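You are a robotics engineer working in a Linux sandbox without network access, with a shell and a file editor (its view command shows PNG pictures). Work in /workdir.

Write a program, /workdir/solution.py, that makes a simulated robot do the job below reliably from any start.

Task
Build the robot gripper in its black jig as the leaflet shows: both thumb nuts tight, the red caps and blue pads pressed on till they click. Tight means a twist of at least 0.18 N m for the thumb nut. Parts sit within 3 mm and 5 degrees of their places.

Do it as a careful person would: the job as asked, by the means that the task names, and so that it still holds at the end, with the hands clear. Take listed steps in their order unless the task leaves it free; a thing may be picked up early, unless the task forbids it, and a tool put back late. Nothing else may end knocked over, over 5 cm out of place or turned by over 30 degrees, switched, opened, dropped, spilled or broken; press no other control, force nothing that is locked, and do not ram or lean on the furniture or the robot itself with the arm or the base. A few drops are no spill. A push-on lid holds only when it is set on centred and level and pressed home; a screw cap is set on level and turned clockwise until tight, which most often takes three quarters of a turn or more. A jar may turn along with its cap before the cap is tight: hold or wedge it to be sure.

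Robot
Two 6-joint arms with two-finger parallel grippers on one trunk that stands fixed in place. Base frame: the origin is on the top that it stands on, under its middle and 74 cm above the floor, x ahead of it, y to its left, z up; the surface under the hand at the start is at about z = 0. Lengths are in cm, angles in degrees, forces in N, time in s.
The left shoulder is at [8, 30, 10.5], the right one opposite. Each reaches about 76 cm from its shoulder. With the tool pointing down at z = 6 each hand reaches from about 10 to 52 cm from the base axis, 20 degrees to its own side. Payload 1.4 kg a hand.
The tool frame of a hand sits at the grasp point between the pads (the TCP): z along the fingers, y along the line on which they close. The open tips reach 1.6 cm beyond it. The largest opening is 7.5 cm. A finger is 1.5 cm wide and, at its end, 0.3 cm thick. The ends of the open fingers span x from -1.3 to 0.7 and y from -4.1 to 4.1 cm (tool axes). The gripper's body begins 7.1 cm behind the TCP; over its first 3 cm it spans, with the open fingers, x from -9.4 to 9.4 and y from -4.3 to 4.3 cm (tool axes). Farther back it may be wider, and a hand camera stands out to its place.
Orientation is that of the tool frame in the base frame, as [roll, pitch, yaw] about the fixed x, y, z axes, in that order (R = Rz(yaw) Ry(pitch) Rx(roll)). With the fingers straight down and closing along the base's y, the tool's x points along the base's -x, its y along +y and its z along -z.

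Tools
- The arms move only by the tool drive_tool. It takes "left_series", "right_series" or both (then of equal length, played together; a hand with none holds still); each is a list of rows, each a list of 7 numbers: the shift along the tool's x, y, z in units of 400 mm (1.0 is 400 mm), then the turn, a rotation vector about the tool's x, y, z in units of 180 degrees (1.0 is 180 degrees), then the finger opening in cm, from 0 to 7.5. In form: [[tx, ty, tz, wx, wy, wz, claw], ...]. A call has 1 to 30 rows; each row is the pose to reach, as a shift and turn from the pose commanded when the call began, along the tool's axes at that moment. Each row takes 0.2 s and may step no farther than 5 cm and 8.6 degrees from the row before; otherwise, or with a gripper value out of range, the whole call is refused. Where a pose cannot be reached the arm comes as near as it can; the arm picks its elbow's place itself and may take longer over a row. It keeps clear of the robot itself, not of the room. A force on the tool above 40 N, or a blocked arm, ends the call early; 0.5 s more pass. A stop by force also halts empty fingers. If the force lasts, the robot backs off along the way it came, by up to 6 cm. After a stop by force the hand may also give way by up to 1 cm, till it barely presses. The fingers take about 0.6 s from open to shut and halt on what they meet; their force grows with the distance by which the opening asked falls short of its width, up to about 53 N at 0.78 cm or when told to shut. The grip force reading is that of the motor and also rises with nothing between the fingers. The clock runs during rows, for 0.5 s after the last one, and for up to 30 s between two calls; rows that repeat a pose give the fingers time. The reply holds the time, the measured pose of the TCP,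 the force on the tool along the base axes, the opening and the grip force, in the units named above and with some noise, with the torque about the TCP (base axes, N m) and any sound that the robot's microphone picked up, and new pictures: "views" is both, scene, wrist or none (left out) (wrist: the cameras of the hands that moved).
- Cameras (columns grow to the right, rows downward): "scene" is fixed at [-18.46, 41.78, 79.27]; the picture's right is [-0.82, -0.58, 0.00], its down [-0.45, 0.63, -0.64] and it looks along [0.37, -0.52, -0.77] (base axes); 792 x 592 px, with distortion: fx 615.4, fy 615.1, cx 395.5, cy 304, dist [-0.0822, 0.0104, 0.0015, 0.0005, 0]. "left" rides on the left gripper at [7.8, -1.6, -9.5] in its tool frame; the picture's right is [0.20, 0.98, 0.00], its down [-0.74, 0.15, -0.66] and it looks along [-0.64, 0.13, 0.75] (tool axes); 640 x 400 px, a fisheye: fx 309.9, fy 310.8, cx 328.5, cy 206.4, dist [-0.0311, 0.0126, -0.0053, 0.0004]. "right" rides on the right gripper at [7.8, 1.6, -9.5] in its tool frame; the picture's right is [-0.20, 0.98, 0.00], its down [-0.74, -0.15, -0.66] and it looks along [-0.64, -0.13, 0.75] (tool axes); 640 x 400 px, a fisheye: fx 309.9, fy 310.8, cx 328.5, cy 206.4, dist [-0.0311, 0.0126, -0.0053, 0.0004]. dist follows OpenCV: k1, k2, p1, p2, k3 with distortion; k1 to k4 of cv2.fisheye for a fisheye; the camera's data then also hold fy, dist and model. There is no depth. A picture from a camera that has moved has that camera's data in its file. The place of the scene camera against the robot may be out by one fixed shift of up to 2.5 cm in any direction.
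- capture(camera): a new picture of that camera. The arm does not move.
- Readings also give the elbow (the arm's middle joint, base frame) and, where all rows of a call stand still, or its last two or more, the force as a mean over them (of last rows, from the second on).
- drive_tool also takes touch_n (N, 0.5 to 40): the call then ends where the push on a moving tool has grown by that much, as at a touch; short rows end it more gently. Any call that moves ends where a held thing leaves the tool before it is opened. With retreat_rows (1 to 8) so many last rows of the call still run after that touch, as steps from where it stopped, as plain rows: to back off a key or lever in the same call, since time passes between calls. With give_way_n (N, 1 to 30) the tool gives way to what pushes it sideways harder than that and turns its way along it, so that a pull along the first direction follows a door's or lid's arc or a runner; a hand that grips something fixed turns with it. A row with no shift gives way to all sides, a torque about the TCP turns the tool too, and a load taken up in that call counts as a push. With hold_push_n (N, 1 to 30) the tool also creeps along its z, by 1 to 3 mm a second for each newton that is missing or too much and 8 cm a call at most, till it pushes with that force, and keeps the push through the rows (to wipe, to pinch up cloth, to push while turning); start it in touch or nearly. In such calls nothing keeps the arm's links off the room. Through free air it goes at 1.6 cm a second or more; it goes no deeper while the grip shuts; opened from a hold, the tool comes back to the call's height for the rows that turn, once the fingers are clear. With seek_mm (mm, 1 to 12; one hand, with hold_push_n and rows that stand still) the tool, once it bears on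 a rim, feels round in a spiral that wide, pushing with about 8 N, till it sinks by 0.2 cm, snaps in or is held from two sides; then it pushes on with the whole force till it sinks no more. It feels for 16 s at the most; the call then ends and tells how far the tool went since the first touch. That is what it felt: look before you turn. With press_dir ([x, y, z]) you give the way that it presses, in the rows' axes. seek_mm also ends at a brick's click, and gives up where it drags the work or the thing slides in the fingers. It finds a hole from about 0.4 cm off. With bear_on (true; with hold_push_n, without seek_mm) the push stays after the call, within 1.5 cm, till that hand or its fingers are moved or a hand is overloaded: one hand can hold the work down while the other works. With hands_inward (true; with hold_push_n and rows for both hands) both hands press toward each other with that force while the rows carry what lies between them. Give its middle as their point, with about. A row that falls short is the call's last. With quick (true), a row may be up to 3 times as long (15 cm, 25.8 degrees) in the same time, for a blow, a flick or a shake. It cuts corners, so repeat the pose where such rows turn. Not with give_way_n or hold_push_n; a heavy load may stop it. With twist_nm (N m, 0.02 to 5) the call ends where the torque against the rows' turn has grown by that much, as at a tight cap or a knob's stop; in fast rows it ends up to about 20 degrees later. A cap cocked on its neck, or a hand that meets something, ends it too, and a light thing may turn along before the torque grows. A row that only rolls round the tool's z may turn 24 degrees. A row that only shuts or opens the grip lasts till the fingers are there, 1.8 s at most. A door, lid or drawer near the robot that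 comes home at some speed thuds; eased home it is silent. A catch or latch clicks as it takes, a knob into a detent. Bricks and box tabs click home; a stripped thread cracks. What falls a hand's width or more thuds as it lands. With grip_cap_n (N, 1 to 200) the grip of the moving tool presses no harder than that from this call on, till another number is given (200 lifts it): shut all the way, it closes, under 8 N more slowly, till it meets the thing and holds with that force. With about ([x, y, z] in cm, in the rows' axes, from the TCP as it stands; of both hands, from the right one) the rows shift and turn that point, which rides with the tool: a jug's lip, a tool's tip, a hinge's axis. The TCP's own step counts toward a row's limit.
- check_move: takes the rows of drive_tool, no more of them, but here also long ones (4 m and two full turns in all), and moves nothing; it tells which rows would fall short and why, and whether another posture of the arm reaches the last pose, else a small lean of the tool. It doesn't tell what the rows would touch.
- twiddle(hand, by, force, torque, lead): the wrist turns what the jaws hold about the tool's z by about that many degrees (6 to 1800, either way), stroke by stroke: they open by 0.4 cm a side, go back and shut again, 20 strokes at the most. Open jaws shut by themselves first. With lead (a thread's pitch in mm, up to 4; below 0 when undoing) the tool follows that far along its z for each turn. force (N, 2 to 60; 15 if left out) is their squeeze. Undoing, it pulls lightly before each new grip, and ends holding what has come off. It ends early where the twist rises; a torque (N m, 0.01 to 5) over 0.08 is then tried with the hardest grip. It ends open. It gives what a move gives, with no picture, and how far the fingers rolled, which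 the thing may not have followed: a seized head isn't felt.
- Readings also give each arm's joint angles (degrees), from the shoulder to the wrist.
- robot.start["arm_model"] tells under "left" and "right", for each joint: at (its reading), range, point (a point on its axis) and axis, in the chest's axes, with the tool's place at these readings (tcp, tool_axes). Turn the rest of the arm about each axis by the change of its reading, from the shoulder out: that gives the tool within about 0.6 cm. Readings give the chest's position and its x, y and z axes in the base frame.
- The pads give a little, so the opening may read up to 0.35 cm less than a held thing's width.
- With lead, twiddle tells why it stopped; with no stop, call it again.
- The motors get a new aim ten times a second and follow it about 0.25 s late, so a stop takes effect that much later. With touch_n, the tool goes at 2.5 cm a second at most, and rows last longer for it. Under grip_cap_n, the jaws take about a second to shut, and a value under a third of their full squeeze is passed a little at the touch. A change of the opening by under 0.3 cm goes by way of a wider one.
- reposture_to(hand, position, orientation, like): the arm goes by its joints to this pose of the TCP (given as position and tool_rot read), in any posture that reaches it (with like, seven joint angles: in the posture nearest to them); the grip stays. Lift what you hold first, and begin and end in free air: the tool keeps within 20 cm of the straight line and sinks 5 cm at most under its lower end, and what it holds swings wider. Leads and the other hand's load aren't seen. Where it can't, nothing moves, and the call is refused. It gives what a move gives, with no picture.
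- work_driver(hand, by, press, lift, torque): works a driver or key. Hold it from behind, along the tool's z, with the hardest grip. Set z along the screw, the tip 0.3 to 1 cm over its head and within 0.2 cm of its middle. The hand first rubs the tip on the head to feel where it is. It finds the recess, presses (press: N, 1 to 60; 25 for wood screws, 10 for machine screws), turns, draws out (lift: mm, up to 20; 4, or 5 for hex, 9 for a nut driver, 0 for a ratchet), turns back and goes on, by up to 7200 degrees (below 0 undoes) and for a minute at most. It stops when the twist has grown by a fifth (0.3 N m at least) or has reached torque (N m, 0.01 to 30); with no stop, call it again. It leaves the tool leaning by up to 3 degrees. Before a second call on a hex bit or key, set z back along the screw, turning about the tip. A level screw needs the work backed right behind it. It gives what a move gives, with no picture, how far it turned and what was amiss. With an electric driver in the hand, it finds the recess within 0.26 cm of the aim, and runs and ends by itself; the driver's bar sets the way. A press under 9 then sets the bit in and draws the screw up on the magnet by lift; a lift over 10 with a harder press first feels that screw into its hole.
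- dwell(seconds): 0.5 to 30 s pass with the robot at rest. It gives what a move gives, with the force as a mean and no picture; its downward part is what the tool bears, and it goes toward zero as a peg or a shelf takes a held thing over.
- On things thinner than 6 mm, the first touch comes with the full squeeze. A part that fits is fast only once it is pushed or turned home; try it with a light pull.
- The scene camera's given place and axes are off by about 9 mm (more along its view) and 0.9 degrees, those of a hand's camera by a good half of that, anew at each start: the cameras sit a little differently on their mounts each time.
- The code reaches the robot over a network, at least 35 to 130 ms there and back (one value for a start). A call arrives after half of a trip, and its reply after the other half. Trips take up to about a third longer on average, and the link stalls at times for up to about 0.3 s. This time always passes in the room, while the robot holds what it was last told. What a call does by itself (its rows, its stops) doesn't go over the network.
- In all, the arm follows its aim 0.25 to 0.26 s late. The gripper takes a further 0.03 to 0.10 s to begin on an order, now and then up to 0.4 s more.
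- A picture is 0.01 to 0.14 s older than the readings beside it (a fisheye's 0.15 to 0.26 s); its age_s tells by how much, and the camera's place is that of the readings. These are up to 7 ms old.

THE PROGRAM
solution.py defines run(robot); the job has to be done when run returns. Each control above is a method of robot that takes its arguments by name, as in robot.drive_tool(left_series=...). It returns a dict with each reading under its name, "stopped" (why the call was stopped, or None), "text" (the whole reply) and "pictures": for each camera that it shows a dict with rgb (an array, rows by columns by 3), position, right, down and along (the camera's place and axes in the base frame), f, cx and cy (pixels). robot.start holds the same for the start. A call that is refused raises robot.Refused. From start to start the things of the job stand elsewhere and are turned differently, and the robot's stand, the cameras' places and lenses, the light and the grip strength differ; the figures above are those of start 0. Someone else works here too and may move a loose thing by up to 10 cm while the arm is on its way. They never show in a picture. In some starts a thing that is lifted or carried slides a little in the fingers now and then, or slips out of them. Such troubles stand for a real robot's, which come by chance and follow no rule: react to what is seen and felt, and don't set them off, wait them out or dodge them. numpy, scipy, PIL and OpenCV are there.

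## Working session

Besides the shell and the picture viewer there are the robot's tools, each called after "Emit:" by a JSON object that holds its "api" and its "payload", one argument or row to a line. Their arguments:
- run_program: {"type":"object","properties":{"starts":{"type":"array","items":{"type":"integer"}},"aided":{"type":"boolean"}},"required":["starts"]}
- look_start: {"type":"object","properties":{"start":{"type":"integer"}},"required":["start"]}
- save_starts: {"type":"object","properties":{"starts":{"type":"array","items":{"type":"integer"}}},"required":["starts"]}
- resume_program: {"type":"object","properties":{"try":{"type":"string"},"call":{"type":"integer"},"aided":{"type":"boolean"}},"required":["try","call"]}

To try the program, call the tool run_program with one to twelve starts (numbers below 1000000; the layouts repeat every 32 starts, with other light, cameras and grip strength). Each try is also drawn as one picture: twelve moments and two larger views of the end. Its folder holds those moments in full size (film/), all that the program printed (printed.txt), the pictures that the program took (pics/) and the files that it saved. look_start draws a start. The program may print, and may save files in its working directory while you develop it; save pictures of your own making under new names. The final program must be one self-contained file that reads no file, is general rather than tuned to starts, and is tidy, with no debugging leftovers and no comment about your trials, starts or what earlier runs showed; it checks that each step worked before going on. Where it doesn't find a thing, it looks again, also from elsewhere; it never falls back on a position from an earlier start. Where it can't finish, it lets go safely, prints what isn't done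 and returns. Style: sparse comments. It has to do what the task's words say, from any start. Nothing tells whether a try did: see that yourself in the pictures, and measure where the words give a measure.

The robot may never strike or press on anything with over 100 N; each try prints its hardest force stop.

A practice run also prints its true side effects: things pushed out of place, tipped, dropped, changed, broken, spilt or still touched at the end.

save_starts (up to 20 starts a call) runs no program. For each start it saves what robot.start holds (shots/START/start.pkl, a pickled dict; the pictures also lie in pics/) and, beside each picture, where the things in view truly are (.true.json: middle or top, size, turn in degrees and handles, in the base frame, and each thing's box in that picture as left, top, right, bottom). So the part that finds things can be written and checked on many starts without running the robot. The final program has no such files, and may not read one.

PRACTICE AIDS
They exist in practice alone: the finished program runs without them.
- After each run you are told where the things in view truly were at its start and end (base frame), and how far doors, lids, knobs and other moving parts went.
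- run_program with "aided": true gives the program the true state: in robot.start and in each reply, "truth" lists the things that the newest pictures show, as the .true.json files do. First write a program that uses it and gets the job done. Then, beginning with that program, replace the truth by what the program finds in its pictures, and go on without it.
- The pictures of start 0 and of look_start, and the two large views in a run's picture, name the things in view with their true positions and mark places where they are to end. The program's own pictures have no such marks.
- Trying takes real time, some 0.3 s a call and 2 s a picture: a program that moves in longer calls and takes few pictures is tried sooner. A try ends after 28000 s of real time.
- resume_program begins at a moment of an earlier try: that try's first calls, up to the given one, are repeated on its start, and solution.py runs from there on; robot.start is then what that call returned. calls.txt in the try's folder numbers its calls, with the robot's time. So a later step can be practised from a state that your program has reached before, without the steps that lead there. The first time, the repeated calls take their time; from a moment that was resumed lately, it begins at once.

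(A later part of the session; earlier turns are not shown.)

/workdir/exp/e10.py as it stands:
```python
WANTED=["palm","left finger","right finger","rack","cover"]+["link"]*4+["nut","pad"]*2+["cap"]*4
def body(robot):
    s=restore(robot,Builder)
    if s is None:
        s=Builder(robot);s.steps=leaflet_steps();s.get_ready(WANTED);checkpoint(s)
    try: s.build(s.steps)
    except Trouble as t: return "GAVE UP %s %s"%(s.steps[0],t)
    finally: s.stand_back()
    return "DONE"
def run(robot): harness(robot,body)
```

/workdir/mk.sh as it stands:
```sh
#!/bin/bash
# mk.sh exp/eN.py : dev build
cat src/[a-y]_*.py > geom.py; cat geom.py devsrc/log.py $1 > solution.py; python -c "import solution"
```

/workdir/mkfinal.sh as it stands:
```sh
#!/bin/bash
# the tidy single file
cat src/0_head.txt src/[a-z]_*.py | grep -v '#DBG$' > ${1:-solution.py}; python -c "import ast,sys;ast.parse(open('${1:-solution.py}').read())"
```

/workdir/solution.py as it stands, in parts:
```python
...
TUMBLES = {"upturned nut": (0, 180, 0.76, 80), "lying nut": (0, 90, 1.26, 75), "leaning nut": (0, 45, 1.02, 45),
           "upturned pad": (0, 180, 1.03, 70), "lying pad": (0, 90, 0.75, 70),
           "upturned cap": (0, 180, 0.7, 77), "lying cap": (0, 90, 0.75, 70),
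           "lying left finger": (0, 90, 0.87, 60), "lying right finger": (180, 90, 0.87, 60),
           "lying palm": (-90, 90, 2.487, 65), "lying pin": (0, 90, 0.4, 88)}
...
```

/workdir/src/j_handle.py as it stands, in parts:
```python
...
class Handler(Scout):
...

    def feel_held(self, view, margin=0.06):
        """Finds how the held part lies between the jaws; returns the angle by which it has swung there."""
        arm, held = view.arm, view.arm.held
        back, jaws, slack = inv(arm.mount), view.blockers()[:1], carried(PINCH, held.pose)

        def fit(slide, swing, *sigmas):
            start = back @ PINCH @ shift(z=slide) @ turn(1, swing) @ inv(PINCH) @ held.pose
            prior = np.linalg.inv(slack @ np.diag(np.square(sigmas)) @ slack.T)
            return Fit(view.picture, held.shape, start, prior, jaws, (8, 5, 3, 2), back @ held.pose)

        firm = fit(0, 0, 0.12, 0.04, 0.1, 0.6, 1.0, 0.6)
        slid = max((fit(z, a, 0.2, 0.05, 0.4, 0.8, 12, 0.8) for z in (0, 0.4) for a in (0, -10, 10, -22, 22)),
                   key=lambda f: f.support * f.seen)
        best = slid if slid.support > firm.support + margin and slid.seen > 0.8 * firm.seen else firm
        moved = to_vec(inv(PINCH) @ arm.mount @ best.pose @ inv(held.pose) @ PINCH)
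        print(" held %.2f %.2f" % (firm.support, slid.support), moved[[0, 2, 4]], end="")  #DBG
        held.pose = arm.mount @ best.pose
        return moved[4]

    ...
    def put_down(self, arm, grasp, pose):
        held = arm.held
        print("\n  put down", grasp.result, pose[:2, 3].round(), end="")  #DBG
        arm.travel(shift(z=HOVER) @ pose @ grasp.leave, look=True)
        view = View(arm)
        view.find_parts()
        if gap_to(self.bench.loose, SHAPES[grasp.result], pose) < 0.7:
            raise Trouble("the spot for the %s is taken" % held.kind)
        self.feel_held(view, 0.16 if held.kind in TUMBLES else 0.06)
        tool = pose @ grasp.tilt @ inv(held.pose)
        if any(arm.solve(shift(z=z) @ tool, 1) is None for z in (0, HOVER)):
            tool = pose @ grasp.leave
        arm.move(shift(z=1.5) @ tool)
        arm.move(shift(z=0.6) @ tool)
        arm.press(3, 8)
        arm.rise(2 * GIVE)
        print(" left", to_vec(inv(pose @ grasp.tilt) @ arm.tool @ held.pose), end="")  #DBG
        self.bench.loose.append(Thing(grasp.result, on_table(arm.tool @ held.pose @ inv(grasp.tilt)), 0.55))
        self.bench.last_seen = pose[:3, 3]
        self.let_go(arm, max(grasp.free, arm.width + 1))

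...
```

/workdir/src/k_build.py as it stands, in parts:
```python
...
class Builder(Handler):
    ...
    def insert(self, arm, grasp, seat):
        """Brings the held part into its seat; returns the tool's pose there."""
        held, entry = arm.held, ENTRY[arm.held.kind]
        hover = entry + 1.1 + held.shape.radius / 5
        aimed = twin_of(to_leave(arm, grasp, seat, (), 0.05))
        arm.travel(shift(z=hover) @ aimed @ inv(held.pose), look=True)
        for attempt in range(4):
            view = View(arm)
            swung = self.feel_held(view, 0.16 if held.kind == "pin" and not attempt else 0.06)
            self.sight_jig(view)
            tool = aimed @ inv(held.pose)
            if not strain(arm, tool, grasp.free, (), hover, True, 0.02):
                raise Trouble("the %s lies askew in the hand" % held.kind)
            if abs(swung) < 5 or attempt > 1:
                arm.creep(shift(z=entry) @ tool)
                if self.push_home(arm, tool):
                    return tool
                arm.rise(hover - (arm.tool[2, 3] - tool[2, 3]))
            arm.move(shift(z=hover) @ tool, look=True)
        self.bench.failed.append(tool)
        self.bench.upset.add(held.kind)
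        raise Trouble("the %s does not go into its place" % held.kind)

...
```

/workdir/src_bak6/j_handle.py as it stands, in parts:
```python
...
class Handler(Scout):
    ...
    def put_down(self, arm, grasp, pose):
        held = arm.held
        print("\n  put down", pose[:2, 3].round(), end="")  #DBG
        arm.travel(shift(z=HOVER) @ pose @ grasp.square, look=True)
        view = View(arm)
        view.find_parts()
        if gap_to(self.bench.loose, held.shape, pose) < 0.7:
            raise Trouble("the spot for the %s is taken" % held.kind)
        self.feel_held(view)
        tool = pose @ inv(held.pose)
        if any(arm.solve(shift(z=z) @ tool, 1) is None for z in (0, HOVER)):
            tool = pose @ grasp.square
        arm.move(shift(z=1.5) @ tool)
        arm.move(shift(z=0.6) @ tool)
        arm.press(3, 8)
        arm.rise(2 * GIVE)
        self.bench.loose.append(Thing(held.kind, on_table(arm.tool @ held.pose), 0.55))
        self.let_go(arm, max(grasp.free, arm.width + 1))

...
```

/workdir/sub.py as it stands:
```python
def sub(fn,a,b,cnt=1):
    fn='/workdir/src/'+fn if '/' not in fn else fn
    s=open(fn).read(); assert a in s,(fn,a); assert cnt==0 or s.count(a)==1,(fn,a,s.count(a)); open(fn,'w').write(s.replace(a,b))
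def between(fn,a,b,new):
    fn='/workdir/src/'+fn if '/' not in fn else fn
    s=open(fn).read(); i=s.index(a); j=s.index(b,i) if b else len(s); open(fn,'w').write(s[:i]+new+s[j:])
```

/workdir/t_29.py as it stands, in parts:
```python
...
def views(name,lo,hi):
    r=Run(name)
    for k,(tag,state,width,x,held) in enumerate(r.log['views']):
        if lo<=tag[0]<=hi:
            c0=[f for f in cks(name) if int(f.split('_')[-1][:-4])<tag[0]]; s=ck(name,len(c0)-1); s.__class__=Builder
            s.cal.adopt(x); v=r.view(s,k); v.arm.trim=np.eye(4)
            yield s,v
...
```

```bash
cd /workdir && python - <<'EOF'
from sub import sub
sub('j_handle.py','def feel_held(self, view, margin=0.06):','def feel_held(self, view, suspect=False):')
sub('j_handle.py','''        best = slid if slid.support > firm.support + margin''','''        margin = 0.16 if held.kind in TUMBLES else 0.06
        if held.kind == "pin":    # its shiny ends show poorly
            margin = 0.16 if suspect else 0.25
        best = slid if slid.support > firm.support + margin''')
sub('j_handle.py','self.feel_held(view, 0.16 if held.kind in TUMBLES else 0.06)','self.feel_held(view)')
sub('k_build.py','self.feel_held(view, 0.16 if held.kind == "pin" and not attempt else 0.06)','self.feel_held(view, attempt > 0)')
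EOF
./mk.sh exp/e10.py && python - <<'EOF'
import sys; sys.argv=['x']
from t_29 import *
for s,v in views('039_start443',126,126):
    print(s.feel_held(v), s.feel_held(v,True))
EOF
mkdir -p src_bak15 && cp src/* src_bak15/ && ./mkfinal.sh && cp solution.py final_e.py && awk 'length>120' solution.py | wc -l; grep -c -E "DBG|checkpoint" solution.py; grep -n "print(" solution.py; python -c "import solution"
```

```text
 held 0.44 0.62 [-0.05 -0.04  0.25] held 0.43 0.59 [-0.   -0.01  0.13]0.24575485825778215 0.12933509770832388
0
0
2287:        print("Stopped: %s. Not done: %s." % (trouble, ", ".join("%s %d" % (kind, n + 1) for kind, n in steps)))
```

Emit:
{"api": "run_program", "payload": {
  "starts": [463,464,465,466,467,468,469,470,471,474,475,494]
}}

```text
start 463: the program ran to its end; ended at 1448 s after 764 calls; force stops 0; side effects: none; picture: runs/040_start463/film.png
truly, at the start (base frame, cm): gripper palm middle [38.8, 33.4, 2.1], turned -104.0 degrees; left gripper finger middle [56.7, 37.1, 1.7], turned -174.0 degrees; right gripper finger middle [16.7, 0.4, 1.7], turned -87.0 degrees; pivot pin middle [40.7, -9.9, 2.1], turned -121.0 degrees; finger link middle [22.9, -8.7, 0.5], turned 106.0 degrees; pivot pin middle [38.8, -12.9, 2.1], turned -121.0 degrees; finger link middle [34.5, -36.3, 0.5], turned -65.0 degrees; pivot pin middle [37.0, -16.0, 2.1], turned -121.0 degrees; finger link middle [17.2, -21.5, 0.5], turned 138.0 degrees; pivot pin middle [35.1, -19.1, 2.1], turned -121.0 degrees; finger link middle [27.2, -20.6, 0.5], turned -89.0 degrees; palm cover middle [22.8, 25.9, 0.4], turned 92.0 degrees; thumb nut middle [19.0, 43.0, 0.8], turned 149.0 degrees; finger pad middle [28.1, -29.2, 1.0], turned -94.0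 degrees; pin cap middle [51.7, -25.4, 0.7], turned 117.0 degrees; pin cap middle [24.6, -15.1, 0.7], turned -89.0 degrees
truly, at the end (base frame, cm): gripper palm middle [27.2, 6.0, 2.9], turned -91.0 degrees; left gripper finger middle [37.7, 11.3, 2.5], turned -91.0 degrees; right gripper finger middle [37.7, 0.8, 2.5], turned -90.0 degrees; pivot pin middle [28.0, 10.8, 2.8], turned -84.0 degrees; finger link middle [32.0, 8.7, 2.7], turned -70.0 degrees; pivot pin middle [27.9, 1.3, 2.8], turned -84.0 degrees; finger link middle [30.8, 0.3, 2.7], turned -109.0 degrees; pivot pin middle [29.1, 7.6, 2.8], turned 120.0 degrees; finger link middle [30.9, 11.8, 2.7], turned -71.0 degrees; pivot pin middle [29.1, 4.4, 2.8], turned 80.0 degrees; finger link middle [32.0, 3.4, 2.7], turned 70.0 degrees; palm cover middle [27.7, 6.1, 3.6], turned -91.0 degrees; thumb nut middle [26.2, 8.9, 4.7], turned -118.0 degrees; finger pad middle [40.9, 2.3, 2.4], turned -90.0 degrees; pin cap middle [33.8, 12.8, 3.9], turned 162.0 degrees; pin cap middle [34.9, 2.3, 3.9], turned 76.0 degrees

start 464: the program ran to its end; ended at 1408 s after 725 calls; force stops 0; side effects: none; picture: runs/040_start464/film.png
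truly, at the start (base frame, cm): gripper palm middle [30.1, 23.1, 2.1], turned 85.0 degrees; left gripper finger middle [43.1, 35.0, 1.7], turned -99.0 degrees; right gripper finger middle [17.8, 4.4, 1.7], turned 12.0 degrees; pivot pin middle [35.7, -10.0, 2.1], turned -84.0 degrees; finger link middle [30.5, -32.4, 0.5], turned -142.0 degrees; pivot pin middle [36.1, -13.5, 2.1], turned -84.0 degrees; finger link middle [18.7, -8.3, 0.5], turned 151.0 degrees; pivot pin middle [36.5, -17.1, 2.1], turned -84.0 degrees; finger link middle [45.1, -30.1, 0.5], turned -173.0 degrees; pivot pin middle [36.9, -20.7, 2.1], turned -84.0 degrees; finger link middle [26.7, -7.1, 0.5], turned -125.0 degrees; palm cover middle [23.3, 48.2, 0.4], turned 2.0 degrees; thumb nut middle [18.7, 36.2, 0.8], turned -111.0 degrees; finger pad middle [29.9, -18.5, 1.0], turned -44.0 degrees; pin cap middle [46.7, -9.5, 0.7], turned -62.0 degrees; pin cap middle [46.2, 2.3, 0.7], turned -20.0 degrees
truly, at the end (base frame, cm): gripper palm middle [27.2, 6.0, 2.9], turned -90.0 degrees; left gripper finger middle [37.7, 11.3, 2.5], turned -91.0 degrees; right gripper finger middle [37.7, 0.7, 2.5], turned -90.0 degrees; pivot pin middle [28.0, 10.8, 2.8], turned -57.0 degrees; finger link middle [32.0, 3.3, 2.7], turned 70.0 degrees; pivot pin middle [27.9, 1.3, 2.8], turned -57.0 degrees; finger link middle [30.8, 0.2, 2.7], turned -110.0 degrees; pivot pin middle [29.1, 7.6, 2.8], turned 148.0 degrees; finger link middle [30.8, 11.8, 2.7], turned -70.0 degrees; pivot pin middle [29.1, 4.4, 2.8], turned -43.0 degrees; finger link middle [32.0, 8.7, 2.7], turned -70.0 degrees; palm cover middle [27.6, 6.0, 3.6], turned -91.0 degrees; thumb nut middle [26.2, 8.9, 4.7], turned -179.0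 degrees; finger pad middle [40.9, 2.3, 2.4], turned -90.0 degrees; pin cap middle [34.9, 2.3, 3.9], turned 103.0 degrees; pin cap middle [34.9, 9.8, 3.9], turned -35.0 degrees

start 465: the program ran to its end; ended at 1398 s after 750 calls; force stops 0; side effects: none; picture: runs/040_start465/film.png
truly, at the start (base frame, cm): gripper palm middle [15.2, 6.6, 2.1], turned -49.0 degrees; left gripper finger middle [36.0, 0.4, 1.7], turned -89.0 degrees; right gripper finger middle [33.4, -9.2, 1.7], turned -160.0 degrees; pivot pin middle [39.7, -35.7, 2.1], turned -78.0 degrees; finger link middle [13.6, -14.3, 0.5], turned 72.0 degrees; pivot pin middle [40.4, -39.3, 2.1], turned -78.0 degrees; finger link middle [17.4, -27.9, 0.5], turned 147.0 degrees; pivot pin middle [41.2, -42.8, 2.1], turned -78.0 degrees; finger link middle [15.8, -42.0, 0.5], turned -143.0 degrees; pivot pin middle [41.9, -46.3, 2.1], turned -78.0 degrees; finger link middle [23.5, -55.0, 0.5], turned -61.0 degrees; palm cover middle [37.2, 9.3, 0.4], turned -12.0 degrees; thumb nut middle [51.9, 2.7, 0.8], turned 64.0 degrees; finger pad middle [39.4, -54.5, 1.0], turned 85.0 degrees; pin cap middle [35.0, -49.8, 0.7], turned -67.0 degrees; pin cap middle [21.1, -48.8, 0.7], turned -149.0 degrees
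truly, at the end (base frame, cm): gripper palm middle [27.2, -24.0, 2.9], turned -91.0 degrees; left gripper finger middle [37.7, -18.8, 2.5], turned -91.0 degrees; right gripper finger middle [37.7, -29.3, 2.5], turned -90.0 degrees; pivot pin middle [29.1, -25.6, 2.8], turned -12.0 degrees; finger link middle [32.0, -21.3, 2.7], turned 110.0 degrees; pivot pin middle [29.1, -22.4, 2.8], turned 166.0 degrees; finger link middle [30.9, -18.2, 2.7], turned 110.0 degrees; finger link middle [30.8, -29.8, 2.7], turned -109.0 degrees; pivot pin middle [28.0, -19.3, 2.8], turned 54.0 degrees; finger link middle [32.0, -26.7, 2.7], turned 71.0 degrees; palm cover middle [27.6, -24.0, 3.6], turned -91.0 degrees; thumb nut middle [26.2, -21.1, 4.7], turned -2.0 degrees; finger pad middle [40.9, -27.8, 2.4], turned 90.0 degrees; pin cap middle [33.7, -30.8, 3.9], turned 129.0 degrees; pin cap middle [34.9, -27.7, 3.9], turned -118.0 degrees; thumb nut middle [26.2, -26.9, 4.7], turned 110.0 degrees

start 466: the program ran to its end; ended at 1538 s after 805 calls; force stops 0; side effects: none; picture: runs/040_start466/film.png
truly, at the start (base frame, cm): gripper palm middle [19.5, -3.0, 2.1], turned -137.0 degrees; left gripper finger middle [31.1, -8.9, 1.7], turned -17.0 degrees; right gripper finger middle [41.9, -10.6, 1.7], turned 96.0 degrees; pivot pin middle [41.8, -39.4, 2.1], turned -87.0 degrees; finger link middle [24.8, -39.6, 0.5], turned 102.0 degrees; pivot pin middle [42.0, -43.0, 2.1], turned -87.0 degrees; finger link middle [9.4, -51.1, 0.5], turned -72.0 degrees; pivot pin middle [42.2, -46.6, 2.1], turned -87.0 degrees; finger link middle [53.4, -50.0, 0.5], turned 102.0 degrees; pivot pin middle [42.4, -50.2, 2.1], turned -87.0 degrees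; finger link middle [19.1, -60.4, 0.5], turned 81.0 degrees; palm cover middle [38.6, 13.5, 0.4], turned 46.0 degrees; thumb nut middle [17.6, -21.0, 0.8], turned -26.0 degrees; finger pad middle [51.8, -58.4, 1.0], turned 120.0 degrees; pin cap middle [11.3, -37.0, 0.7], turned -67.0 degrees; pin cap middle [45.8, -27.3, 0.7], turned 139.0 degrees
truly, at the end (base frame, cm): gripper palm middle [27.2, -24.0, 2.9], turned -91.0 degrees; left gripper finger middle [37.7, -18.7, 2.5], turned -90.0 degrees; right gripper finger middle [37.7, -29.3, 2.5], turned -90.0 degrees; pivot pin middle [29.1, -25.6, 2.8], turned -32.0 degrees; finger link middle [32.0, -26.7, 2.7], turned 70.0 degrees; pivot pin middle [29.1, -22.4, 2.8], turned -47.0 degrees; finger link middle [30.8, -29.8, 2.7], turned 71.0 degrees; pivot pin middle [27.9, -28.7, 2.8], turned 149.0 degrees; finger link middle [30.8, -18.2, 2.7], turned 110.0 degrees; pivot pin middle [28.0, -19.3, 2.8], turned -148.0 degrees; finger link middle [32.0, -21.3, 2.7], turned 110.0 degrees; palm cover middle [27.6, -24.0, 3.6], turned -91.0 degrees; thumb nut middle [26.2, -26.9, 4.7], turned -85.0 degrees; finger pad middle [40.9, -27.7, 2.4], turned 91.0 degrees; pin cap middle [33.8, -17.2, 3.9], turned 142.0 degrees; pin cap middle [33.8, -30.8, 3.9], turned 139.0 degrees

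start 467: the program ran to its end; ended at 1348 s after 756 calls; force stops 0; side effects: none; picture: runs/040_start467/film.png
truly, at the start (base frame, cm): gripper palm middle [13.2, -12.5, 2.1], turned 170.0 degrees; left gripper finger middle [45.5, -5.2, 1.7], turned 142.0 degrees; right gripper finger middle [44.5, -18.6, 1.7], turned 72.0 degrees; pivot pin middle [38.2, -49.7, 2.1], turned -92.0 degrees; finger link middle [14.6, -46.5, 0.5], turned -26.0 degrees; pivot pin middle [38.1, -53.3, 2.1], turned -92.0 degrees; finger link middle [21.9, -63.4, 0.5], turned 84.0 degrees; pivot pin middle [37.9, -56.9, 2.1], turned -92.0 degrees; finger link middle [21.4, -53.0, 0.5], turned 170.0 degrees; pivot pin middle [37.8, -60.5, 2.1], turned -92.0 degrees; finger link middle [32.2, -76.5, 0.5], turned 65.0 degrees; palm cover middle [25.7, 1.8, 0.4], turned 159.0 degrees; thumb nut middle [14.2, -20.5, 0.8], turned 36.0 degrees; finger pad middle [48.9, -48.8, 1.0], turned 64.0 degrees; pin cap middle [11.9, -36.2, 0.7], turned 153.0 degrees; pin cap middle [20.9, -72.6, 0.7], turned 37.0 degrees
truly, at the end (base frame, cm): gripper palm middle [27.2, -34.0, 2.9], turned -91.0 degrees; left gripper finger middle [37.6, -28.7, 2.5], turned -90.0 degrees; right gripper finger middle [37.7, -39.3, 2.5], turned -89.0 degrees; pivot pin middle [29.1, -35.6, 2.8], turned 102.0 degrees; finger link middle [32.0, -36.7, 2.7], turned 70.0 degrees; pivot pin middle [29.1, -32.4, 2.8], turned 120.0 degrees; finger link middle [30.8, -39.8, 2.7], turned 70.0 degrees; finger link middle [32.0, -31.3, 2.7], turned -70.0 degrees; pivot pin middle [27.9, -29.3, 2.8], turned 76.0 degrees; finger link middle [30.8, -28.2, 2.7], turned 110.0 degrees; palm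 cover middle [27.6, -34.0, 3.6], turned -91.0 degrees; thumb nut middle [26.2, -31.1, 4.7], turned -13.0 degrees; finger pad middle [40.9, -30.2, 2.4], turned 90.0 degrees; pin cap middle [33.7, -27.2, 3.9], turned 121.0 degrees; pin cap middle [34.9, -37.7, 3.9], turned 97.0 degrees; thumb nut middle [26.2, -36.9, 4.7], turned 107.0 degrees

start 468: the program ran to its end; ended at 1493 s after 786 calls; force stops 0; side effects: none; picture: runs/040_start468/film.png
truly, at the start (base frame, cm): gripper palm middle [14.3, 1.5, 2.1], turned 93.0 degrees; left gripper finger middle [34.9, 5.2, 1.7], turned -5.0 degrees; right gripper finger middle [47.1, -14.8, 1.7], turned -10.0 degrees; pivot pin middle [38.5, -31.9, 2.1], turned -78.0 degrees; finger link middle [18.1, -43.0, 0.5], turned 171.0 degrees; pivot pin middle [39.2, -35.5, 2.1], turned -78.0 degrees; finger link middle [46.4, -34.4, 0.5], turned 161.0 degrees; pivot pin middle [39.9, -39.0, 2.1], turned -78.0 degrees; finger link middle [14.0, -16.7, 0.5], turned 131.0 degrees; pivot pin middle [40.6, -42.5, 2.1], turned -78.0 degrees; finger link middle [21.0, -26.0, 0.5], turned 21.0 degrees; palm cover middle [26.7, 19.3, 0.4], turned 155.0 degrees; thumb nut middle [47.5, 1.6, 0.8], turned -42.0 degrees; finger pad middle [12.8, -34.3, 1.0], turned -76.0 degrees; pin cap middle [22.9, -43.6, 0.7], turned -47.0 degrees; pin cap middle [27.2, -29.1, 0.7], turned -1.0 degrees
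truly, at the end (base frame, cm): gripper palm middle [27.2, -14.0, 2.9], turned -91.0 degrees; left gripper finger middle [37.7, -8.7, 2.5], turned -90.0 degrees; right gripper finger middle [37.7, -19.3, 2.5], turned -90.0 degrees; pivot pin middle [29.1, -15.7, 2.8], turned -44.0 degrees; finger link middle [32.1, -11.3, 2.7], turned -70.0 degrees; pivot pin middle [29.1, -12.4, 2.8], turned 2.0 degrees; finger link middle [30.8, -19.8, 2.7], turned -109.0 degrees; finger link middle [30.8, -8.3, 2.7], turned 111.0 degrees; pivot pin middle [27.9, -9.4, 2.8], turned -4.0 degrees; finger link middle [32.0, -16.7, 2.7], turned 71.0 degrees; palm cover middle [27.6, -14.1, 3.6], turned -91.0 degrees; thumb nut middle [26.2, -16.9, 4.7], turned -111.0 degrees; finger pad middle [40.9, -10.2, 2.4], turned -91.0 degrees; pin cap middle [35.0, -17.7, 3.9], turned -32.0 degrees; pin cap middle [33.7, -20.8, 3.9], turned -30.0 degrees; thumb nut middle [26.2, -11.1, 4.7], turned -169.0 degrees

start 469: the program ran to its end; ended at 1474 s after 779 calls; force stops 0; side effects: none; picture: runs/040_start469/film.png
truly, at the start (base frame, cm): gripper palm middle [11.3, 8.5, 2.1], turned -1.0 degrees; left gripper finger middle [47.2, 25.8, 1.7], turned 81.0 degrees; right gripper finger middle [34.1, 12.2, 1.7], turned 67.0 degrees; pivot pin middle [42.9, -19.3, 2.1], turned -112.0 degrees; finger link middle [32.4, -19.7, 0.5], turned -8.0 degrees; pivot pin middle [41.5, -22.7, 2.1], turned -112.0 degrees; finger link middle [13.2, -6.8, 0.5], turned 118.0 degrees; pivot pin middle [40.1, -26.0, 2.1], turned -112.0 degrees; finger link middle [24.9, -24.3, 0.5], turned -140.0 degrees; pivot pin middle [38.8, -29.3, 2.1], turned -112.0 degrees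; finger link middle [31.5, -42.2, 0.5], turned -37.0 degrees; palm cover middle [25.8, 28.3, 0.4], turned 2.0 degrees; thumb nut middle [39.8, 32.9, 0.8], turned -132.0 degrees; finger pad middle [11.9, -15.0, 1.0], turned 31.0 degrees; pin cap middle [21.5, -34.8, 0.7], turned 171.0 degrees; pin cap middle [45.9, 4.1, 0.7], turned -100.0 degrees
truly, at the end (base frame, cm): gripper palm middle [27.2, -4.0, 2.9], turned -91.0 degrees; left gripper finger middle [37.7, 1.3, 2.5], turned -90.0 degrees; right gripper finger middle [37.7, -9.3, 2.5], turned -90.0 degrees; pivot pin middle [28.0, 0.7, 2.8], turned 100.0 degrees; finger link middle [32.0, -6.7, 2.7], turned -110.0 degrees; pivot pin middle [27.9, -8.7, 2.8], turned -76.0 degrees; finger link middle [30.8, 1.8, 2.7], turned 110.0 degrees; finger link middle [32.0, -1.3, 2.7], turned -70.0 degrees; pivot pin middle [29.1, -5.6, 2.8], turned 102.0 degrees; finger link middle [30.8, -9.7, 2.7], turned -110.0 degrees; palm cover middle [27.7, -4.0, 3.6], turned -91.0 degrees; thumb nut middle [26.2, -6.9, 4.7], turned 123.0 degrees; finger pad middle [40.9, -0.3, 2.4], turned -91.0 degrees; pin cap middle [35.0, -7.7, 3.9], turned -174.0 degrees; pin cap middle [33.8, 2.9, 3.9], turned -56.0 degrees; thumb nut middle [26.2, -1.1, 4.7], turned 69.0 degrees

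start 470: the program ran to its end; ended at 1337 s after 709 calls; force stops 0; side effects: none; picture: runs/040_start470/film.png
truly, at the start (base frame, cm): gripper palm middle [53.6, 19.5, 2.1], turned 1.0 degrees; left gripper finger middle [13.5, -14.5, 1.7], turned 175.0 degrees; right gripper finger middle [40.4, -1.2, 1.7], turned 82.0 degrees; pivot pin middle [32.8, -25.7, 2.1], turned -115.0 degrees; finger link middle [45.7, -16.5, 0.5], turned 178.0 degrees; pivot pin middle [31.3, -29.0, 2.1], turned -115.0 degrees; finger link middle [52.0, -48.4, 0.5], turned 149.0 degrees; pivot pin middle [29.8, -32.3, 2.1], turned -115.0 degrees; finger link middle [46.0, -41.3, 0.5], turned -179.0 degrees; pivot pin middle [28.3, -35.5, 2.1], turned -115.0 degrees; finger link middle [18.4, -38.9, 0.5], turned -148.0 degrees; palm cover middle [10.7, 15.6, 0.4], turned 166.0 degrees; thumb nut middle [37.2, 25.5, 0.8], turned 53.0 degrees; finger pad middle [38.0, -32.8, 1.0], turned 159.0 degrees; pin cap middle [49.3, -10.5, 0.7], turned 15.0 degrees; pin cap middle [18.0, -30.6, 0.7], turned -59.0 degrees
truly, at the end (base frame, cm): gripper palm middle [27.2, -14.0, 2.9], turned -90.0 degrees; left gripper finger middle [37.7, -8.7, 2.5], turned -90.0 degrees; right gripper finger middle [37.7, -19.3, 2.5], turned -90.0 degrees; pivot pin middle [29.1, -15.6, 2.8], turned -90.0 degrees; finger link middle [30.8, -8.2, 2.7], turned 111.0 degrees; pivot pin middle [29.1, -12.4, 2.8], turned -102.0 degrees; finger link middle [32.0, -11.3, 2.7], turned -69.0 degrees; finger link middle [32.0, -16.7, 2.7], turned -110.0 degrees; pivot pin middle [27.9, -9.3, 2.8], turned 167.0 degrees; finger link middle [30.8, -19.8, 2.7], turned -109.0 degrees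; palm cover middle [27.7, -14.0, 3.6], turned -90.0 degrees; thumb nut middle [26.2, -11.1, 4.7], turned -34.0 degrees; finger pad middle [40.9, -17.7, 2.4], turned 90.0 degrees; pin cap middle [33.7, -7.1, 3.9], turned -180.0 degrees; pin cap middle [33.8, -20.8, 3.9], turned 76.0 degrees; thumb nut middle [26.2, -16.9, 4.7], turned 10.0 degrees

start 471: the program ran to its end; ended at 1281 s after 663 calls; force stops 0; side effects: none; picture: runs/040_start471/film.png
truly, at the start (base frame, cm): gripper palm middle [22.8, 31.5, 2.1], turned -31.0 degrees; left gripper finger middle [35.9, 26.2, 1.7], turned 153.0 degrees; right gripper finger middle [17.1, 15.2, 1.7], turned 47.0 degrees; pivot pin middle [34.4, -13.1, 2.1], turned -102.0 degrees; finger link middle [28.5, -31.4, 0.5], turned 29.0 degrees; pivot pin middle [33.7, -16.6, 2.1], turned -102.0 degrees; finger link middle [16.5, 4.0, 0.5], turned 128.0 degrees; pivot pin middle [32.9, -20.1, 2.1], turned -102.0 degrees; finger link middle [26.7, -10.4, 0.5], turned -14.0 degrees; pivot pin middle [32.2, -23.7, 2.1], turned -102.0 degrees; finger link middle [54.4, -22.8, 0.5], turned 162.0 degrees; palm cover middle [35.5, 45.1, 0.4], turned 138.0 degrees; thumb nut middle [46.0, 14.5, 0.8], turned 43.0 degrees; finger pad middle [14.3, -3.2, 1.0], turned 8.0 degrees; pin cap middle [42.4, -7.8, 0.7], turned -90.0 degrees; pin cap middle [41.1, -13.5, 0.7], turned -135.0 degrees
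truly, at the end (base frame, cm): gripper palm middle [27.2, 6.0, 2.9], turned -91.0 degrees; left gripper finger middle [37.7, 11.2, 2.5], turned -90.0 degrees; right gripper finger middle [37.7, 0.7, 2.5], turned -90.0 degrees; pivot pin middle [28.0, 10.7, 2.8], turned -79.0 degrees; finger link middle [32.0, 3.3, 2.7], turned -110.0 degrees; pivot pin middle [27.9, 1.3, 2.8], turned -78.0 degrees; finger link middle [32.1, 8.6, 2.7], turned 110.0 degrees; pivot pin middle [29.1, 7.6, 2.8], turned 132.0 degrees; finger link middle [30.8, 0.2, 2.7], turned 70.0 degrees; pivot pin middle [29.1, 4.4, 2.8], turned -57.0 degrees; finger link middle [30.8, 11.7, 2.7], turned 111.0 degrees; palm cover middle [27.6, 6.0, 3.6], turned -91.0 degrees; thumb nut middle [26.2, 3.1, 4.7], turned -68.0 degrees; finger pad middle [40.9, 2.3, 2.4], turned 90.0 degrees; pin cap middle [33.7, 12.8, 3.9], turned -75.0 degrees; pin cap middle [33.8, -0.8, 3.9], turned -119.0 degrees

start 474: the program ran to its end; ended at 1421 s after 762 calls; force stops 0; side effects: none; picture: runs/040_start474/film.png
truly, at the start (base frame, cm): gripper palm middle [13.7, -6.4, 2.1], turned 90.0 degrees; left gripper finger middle [42.1, 20.4, 1.7], turned 52.0 degrees; right gripper finger middle [38.4, 4.3, 1.7], turned 107.0 degrees; pivot pin middle [39.4, -32.0, 2.1], turned -63.0 degrees; finger link middle [13.9, -20.7, 0.5], turned 13.0 degrees; pivot pin middle [41.0, -35.2, 2.1], turned -63.0 degrees; finger link middle [46.7, -10.0, 0.5], turned -153.0 degrees; pivot pin middle [42.7, -38.4, 2.1], turned -63.0 degrees; finger link middle [47.2, -23.8, 0.5], turned 128.0 degrees; pivot pin middle [44.3, -41.6, 2.1], turned -63.0 degrees; finger link middle [34.6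, -53.1, 0.5], turned 7.0 degrees; palm cover middle [13.9, 11.4, 0.4], turned -49.0 degrees; thumb nut middle [26.0, 5.6, 0.8], turned 103.0 degrees; finger pad middle [18.9, -31.4, 1.0], turned 109.0 degrees; pin cap middle [31.9, -35.7, 0.7], turned 66.0 degrees; pin cap middle [51.0, -48.6, 0.7], turned 30.0 degrees
truly, at the end (base frame, cm): gripper palm middle [27.2, -14.0, 2.9], turned -91.0 degrees; left gripper finger middle [37.6, -8.7, 2.5], turned -90.0 degrees; right gripper finger middle [37.7, -19.2, 2.5], turned -90.0 degrees; pivot pin middle [29.1, -15.7, 2.8], turned 149.0 degrees; finger link middle [30.8, -8.3, 2.7], turned -69.0 degrees; pivot pin middle [29.1, -12.5, 2.8], turned 179.0 degrees; finger link middle [32.0, -11.4, 2.7], turned 110.0 degrees; pivot pin middle [27.9, -18.8, 2.8], turned 179.0 degrees; finger link middle [30.8, -19.8, 2.7], turned 71.0 degrees; pivot pin middle [28.0, -9.3, 2.8], turned 11.0 degrees; finger link middle [32.0, -16.7, 2.7], turned 71.0 degrees; palm cover middle [27.6, -14.0, 3.6], turned -91.0 degrees; thumb nut middle [26.2, -16.9, 4.7], turned 64.0 degrees; finger pad middle [40.9, -10.3, 2.4], turned 90.0 degrees; pin cap middle [34.9, -17.7, 3.9], turned -84.0 degrees; pin cap middle [33.8, -20.8, 3.9], turned 91.0 degrees

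start 475: the program ran to its end; ended at 1362 s after 734 calls; force stops 0; side effects: none; picture: runs/040_start475/film.png
truly, at the start (base frame, cm): gripper palm middle [27.9, 18.8, 2.1], turned 3.0 degrees; left gripper finger middle [36.0, 50.0, 1.7], turned -101.0 degrees; right gripper finger middle [43.2, 24.0, 1.7], turned 15.0 degrees; pivot pin middle [28.6, -13.7, 2.1], turned -109.0 degrees; finger link middle [42.7, -31.7, 0.5], turned -145.0 degrees; pivot pin middle [27.5, -17.1, 2.1], turned -109.0 degrees; finger link middle [11.3, -14.7, 0.5], turned -140.0 degrees; pivot pin middle [26.3, -20.5, 2.1], turned -109.0 degrees; finger link middle [38.4, -15.8, 0.5], turned -103.0 degrees; pivot pin middle [25.2, -24.0, 2.1], turned -109.0 degrees; finger link middle [46.4, 4.9, 0.5], turned -165.0 degrees; palm cover middle [16.5, 43.7, 0.4], turned -80.0 degrees; thumb nut middle [46.7, 33.3, 0.8], turned -163.0 degrees; finger pad middle [11.0, -3.1, 1.0], turned 109.0 degrees; pin cap middle [19.0, -0.8, 0.7], turned -147.0 degrees; pin cap middle [23.1, -5.7, 0.7], turned -17.0 degrees
truly, at the end (base frame, cm): gripper palm middle [27.2, 6.0, 2.9], turned -91.0 degrees; left gripper finger middle [37.7, 11.3, 2.5], turned -90.0 degrees; right gripper finger middle [37.7, 0.7, 2.5], turned -90.0 degrees; pivot pin middle [29.1, 7.6, 2.8], turned -87.0 degrees; finger link middle [32.1, 8.7, 2.7], turned -70.0 degrees; pivot pin middle [29.1, 4.4, 2.8], turned -139.0 degrees; finger link middle [30.8, 0.2, 2.7], turned 71.0 degrees; pivot pin middle [27.9, 1.3, 2.8], turned -166.0 degrees; finger link middle [32.0, 3.3, 2.7], turned 71.0 degrees; pivot pin middle [28.0, 10.7, 2.8], turned -149.0 degrees; finger link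 middle [30.8, 11.7, 2.7], turned -70.0 degrees; palm cover middle [27.6, 5.9, 3.6], turned -91.0 degrees; thumb nut middle [26.2, 3.1, 4.7], turned 91.0 degrees; finger pad middle [40.9, 2.3, 2.4], turned 90.0 degrees; pin cap middle [35.0, 9.7, 3.9], turned -147.0 degrees; pin cap middle [33.8, -0.8, 3.9], turned 179.0 degrees

start 494: the program ran to its end; ended at 1348 s after 745 calls; force stops 0; side effects: none; picture: runs/040_start494/film.png
truly, at the start (base frame, cm): gripper palm middle [18.7, 20.7, 2.1], turned -179.0 degrees; left gripper finger middle [50.2, 36.9, 1.7], turned 173.0 degrees; right gripper finger middle [35.5, 22.8, 1.7], turned -174.0 degrees; pivot pin middle [37.4, -6.4, 2.1], turned -73.0 degrees; finger link middle [14.3, -1.0, 0.5], turned -151.0 degrees; pivot pin middle [38.4, -9.9, 2.1], turned -73.0 degrees; finger link middle [23.8, -5.0, 0.5], turned -95.0 degrees; pivot pin middle [39.5, -13.3, 2.1], turned -73.0 degrees; finger link middle [28.0, -36.6, 0.5], turned 167.0 degrees; pivot pin middle [40.5, -16.8, 2.1], turned -73.0 degrees; finger link middle [47.8, -34.6, 0.5], turned -131.0 degrees; palm cover middle [30.0, 47.2, 0.4], turned 10.0 degrees; thumb nut middle [21.3, 34.9, 0.8], turned -72.0 degrees; finger pad middle [47.0, -19.1, 1.0], turned -27.0 degrees; pin cap middle [35.0, -38.4, 0.7], turned -69.0 degrees; pin cap middle [29.2, -28.6, 0.7], turned 146.0 degrees
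truly, at the end (base frame, cm): gripper palm middle [27.2, 6.0, 2.9], turned -91.0 degrees; left gripper finger middle [37.7, 11.3, 2.5], turned -90.0 degrees; right gripper finger middle [37.7, 0.7, 2.5], turned -91.0 degrees; pivot pin middle [29.1, 4.4, 2.8], turned -77.0 degrees; finger link middle [32.0, 3.4, 2.7], turned -110.0 degrees; pivot pin middle [27.9, 10.7, 2.8], turned -45.0 degrees; finger link middle [30.8, 11.7, 2.7], turned 110.0 degrees; pivot pin middle [27.8, 1.3, 2.8], turned -46.0 degrees; finger link middle [30.8, 0.3, 2.7], turned -110.0 degrees; finger link middle [32.0, 8.7, 2.7], turned -70.0 degrees; palm cover middle [27.6, 6.1, 3.6], turned -91.0 degrees; thumb nut middle [26.2, 3.1, 4.7], turned -107.0 degrees; finger pad middle [40.9, 9.7, 2.4], turned -90.0 degrees; pin cap middle [33.7, -0.8, 3.9], turned -159.0 degrees; thumb nut middle [26.2, 8.9, 4.7], turned -12.0 degrees; finger pad middle [40.9, 2.3, 2.4], turned -90.0 degrees
```

```bash
cd /workdir; cmp solution.py final_e.py && echo same; ls -d runs/040_*; for d in runs/040_*; do echo "$d: $(wc -c < $d/printed.txt) bytes printed; $(wc -l < $d/calls.txt) calls"; done; ls runs/040_*/film | head -20; cat mm.py
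```

```text
same
runs/040_start463
runs/040_start464
runs/040_start465
runs/040_start466
runs/040_start467
runs/040_start468
runs/040_start469
runs/040_start470
runs/040_start471
runs/040_start474
runs/040_start475
runs/040_start494
runs/040_start463: 0 bytes printed; 764 calls
runs/040_start464: 0 bytes printed; 725 calls
runs/040_start465: 0 bytes printed; 750 calls
runs/040_start466: 0 bytes printed; 805 calls
runs/040_start467: 0 bytes printed; 756 calls
runs/040_start468: 0 bytes printed; 786 calls
runs/040_start469: 0 bytes printed; 779 calls
runs/040_start470: 0 bytes printed; 709 calls
runs/040_start471: 0 bytes printed; 663 calls
runs/040_start474: 0 bytes printed; 762 calls
runs/040_start475: 0 bytes printed; 734 calls
runs/040_start494: 0 bytes printed; 745 calls
runs/040_start463/film:
00_0s.png
01_44s.png
02_110s.png
03_166s.png
04_234s.png
05_327s.png
06_511s.png
07_707s.png
08_876s.png
09_1030s.png
10_1271s.png
11_1448s.png

runs/040_start464/film:
00_0s.png
01_42s.png
02_103s.png
03_156s.png
04_221s.png
import sys,cv2,numpy as np
# usage: mm.py out cols scale rot180 files...
out,cols,sc,rot=sys.argv[1],int(sys.argv[2]),float(sys.argv[3]),int(sys.argv[4])
ims=[]
for f in sys.argv[5:]:
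    im=cv2.imread(f)
    if rot: im=im[::-1,::-1].copy()
    im=cv2.resize(im,None,fx=sc,fy=sc,interpolation=cv2.INTER_CUBIC if sc>1 else cv2.INTER_AREA)
    cv2.putText(im,f.split('/')[-1][:-4],(5,18),0,0.6,(0,255,255),2)
    ims.append(im)
H=max(i.shape[0] for i in ims);W=max(i.shape[1] for i in ims)
ims=[cv2.copyMakeBorder(i,0,H-i.shape[0],0,W-i.shape[1],0) for i in ims]
while len(ims)%cols: ims.append(np.zeros_like(ims[0]))
cv2.imwrite(out,np.vstack([np.hstack(ims[i:i+cols]) for i in range(0,len(ims),cols)]))
```

```bash
cd /workdir; ls runs/040_start463; python3 -c "
import cv2
print(cv2.imread('runs/040_start463/film/11_1448s.png').shape)"; head -5 runs/040_start463/calls.txt; tail -5 runs/040_start463/calls.txt; python3 mm.py /tmp/end040.png 4 0.6 0 runs/040_*/film/11_*.png
```

```text
calls.txt
film
film.png
pics
printed.txt
solution.py
(400, 640, 3)
1 3.0 s drive_tool
2 4.4 s drive_tool
3 8.4 s drive_tool
4 15.0 s drive_tool
5 17.6 s drive_tool
760 1440.2 s drive_tool
761 1441.0 s drive_tool
762 1442.2 s drive_tool
763 1444.0 s drive_tool
764 1447.8 s drive_tool
```

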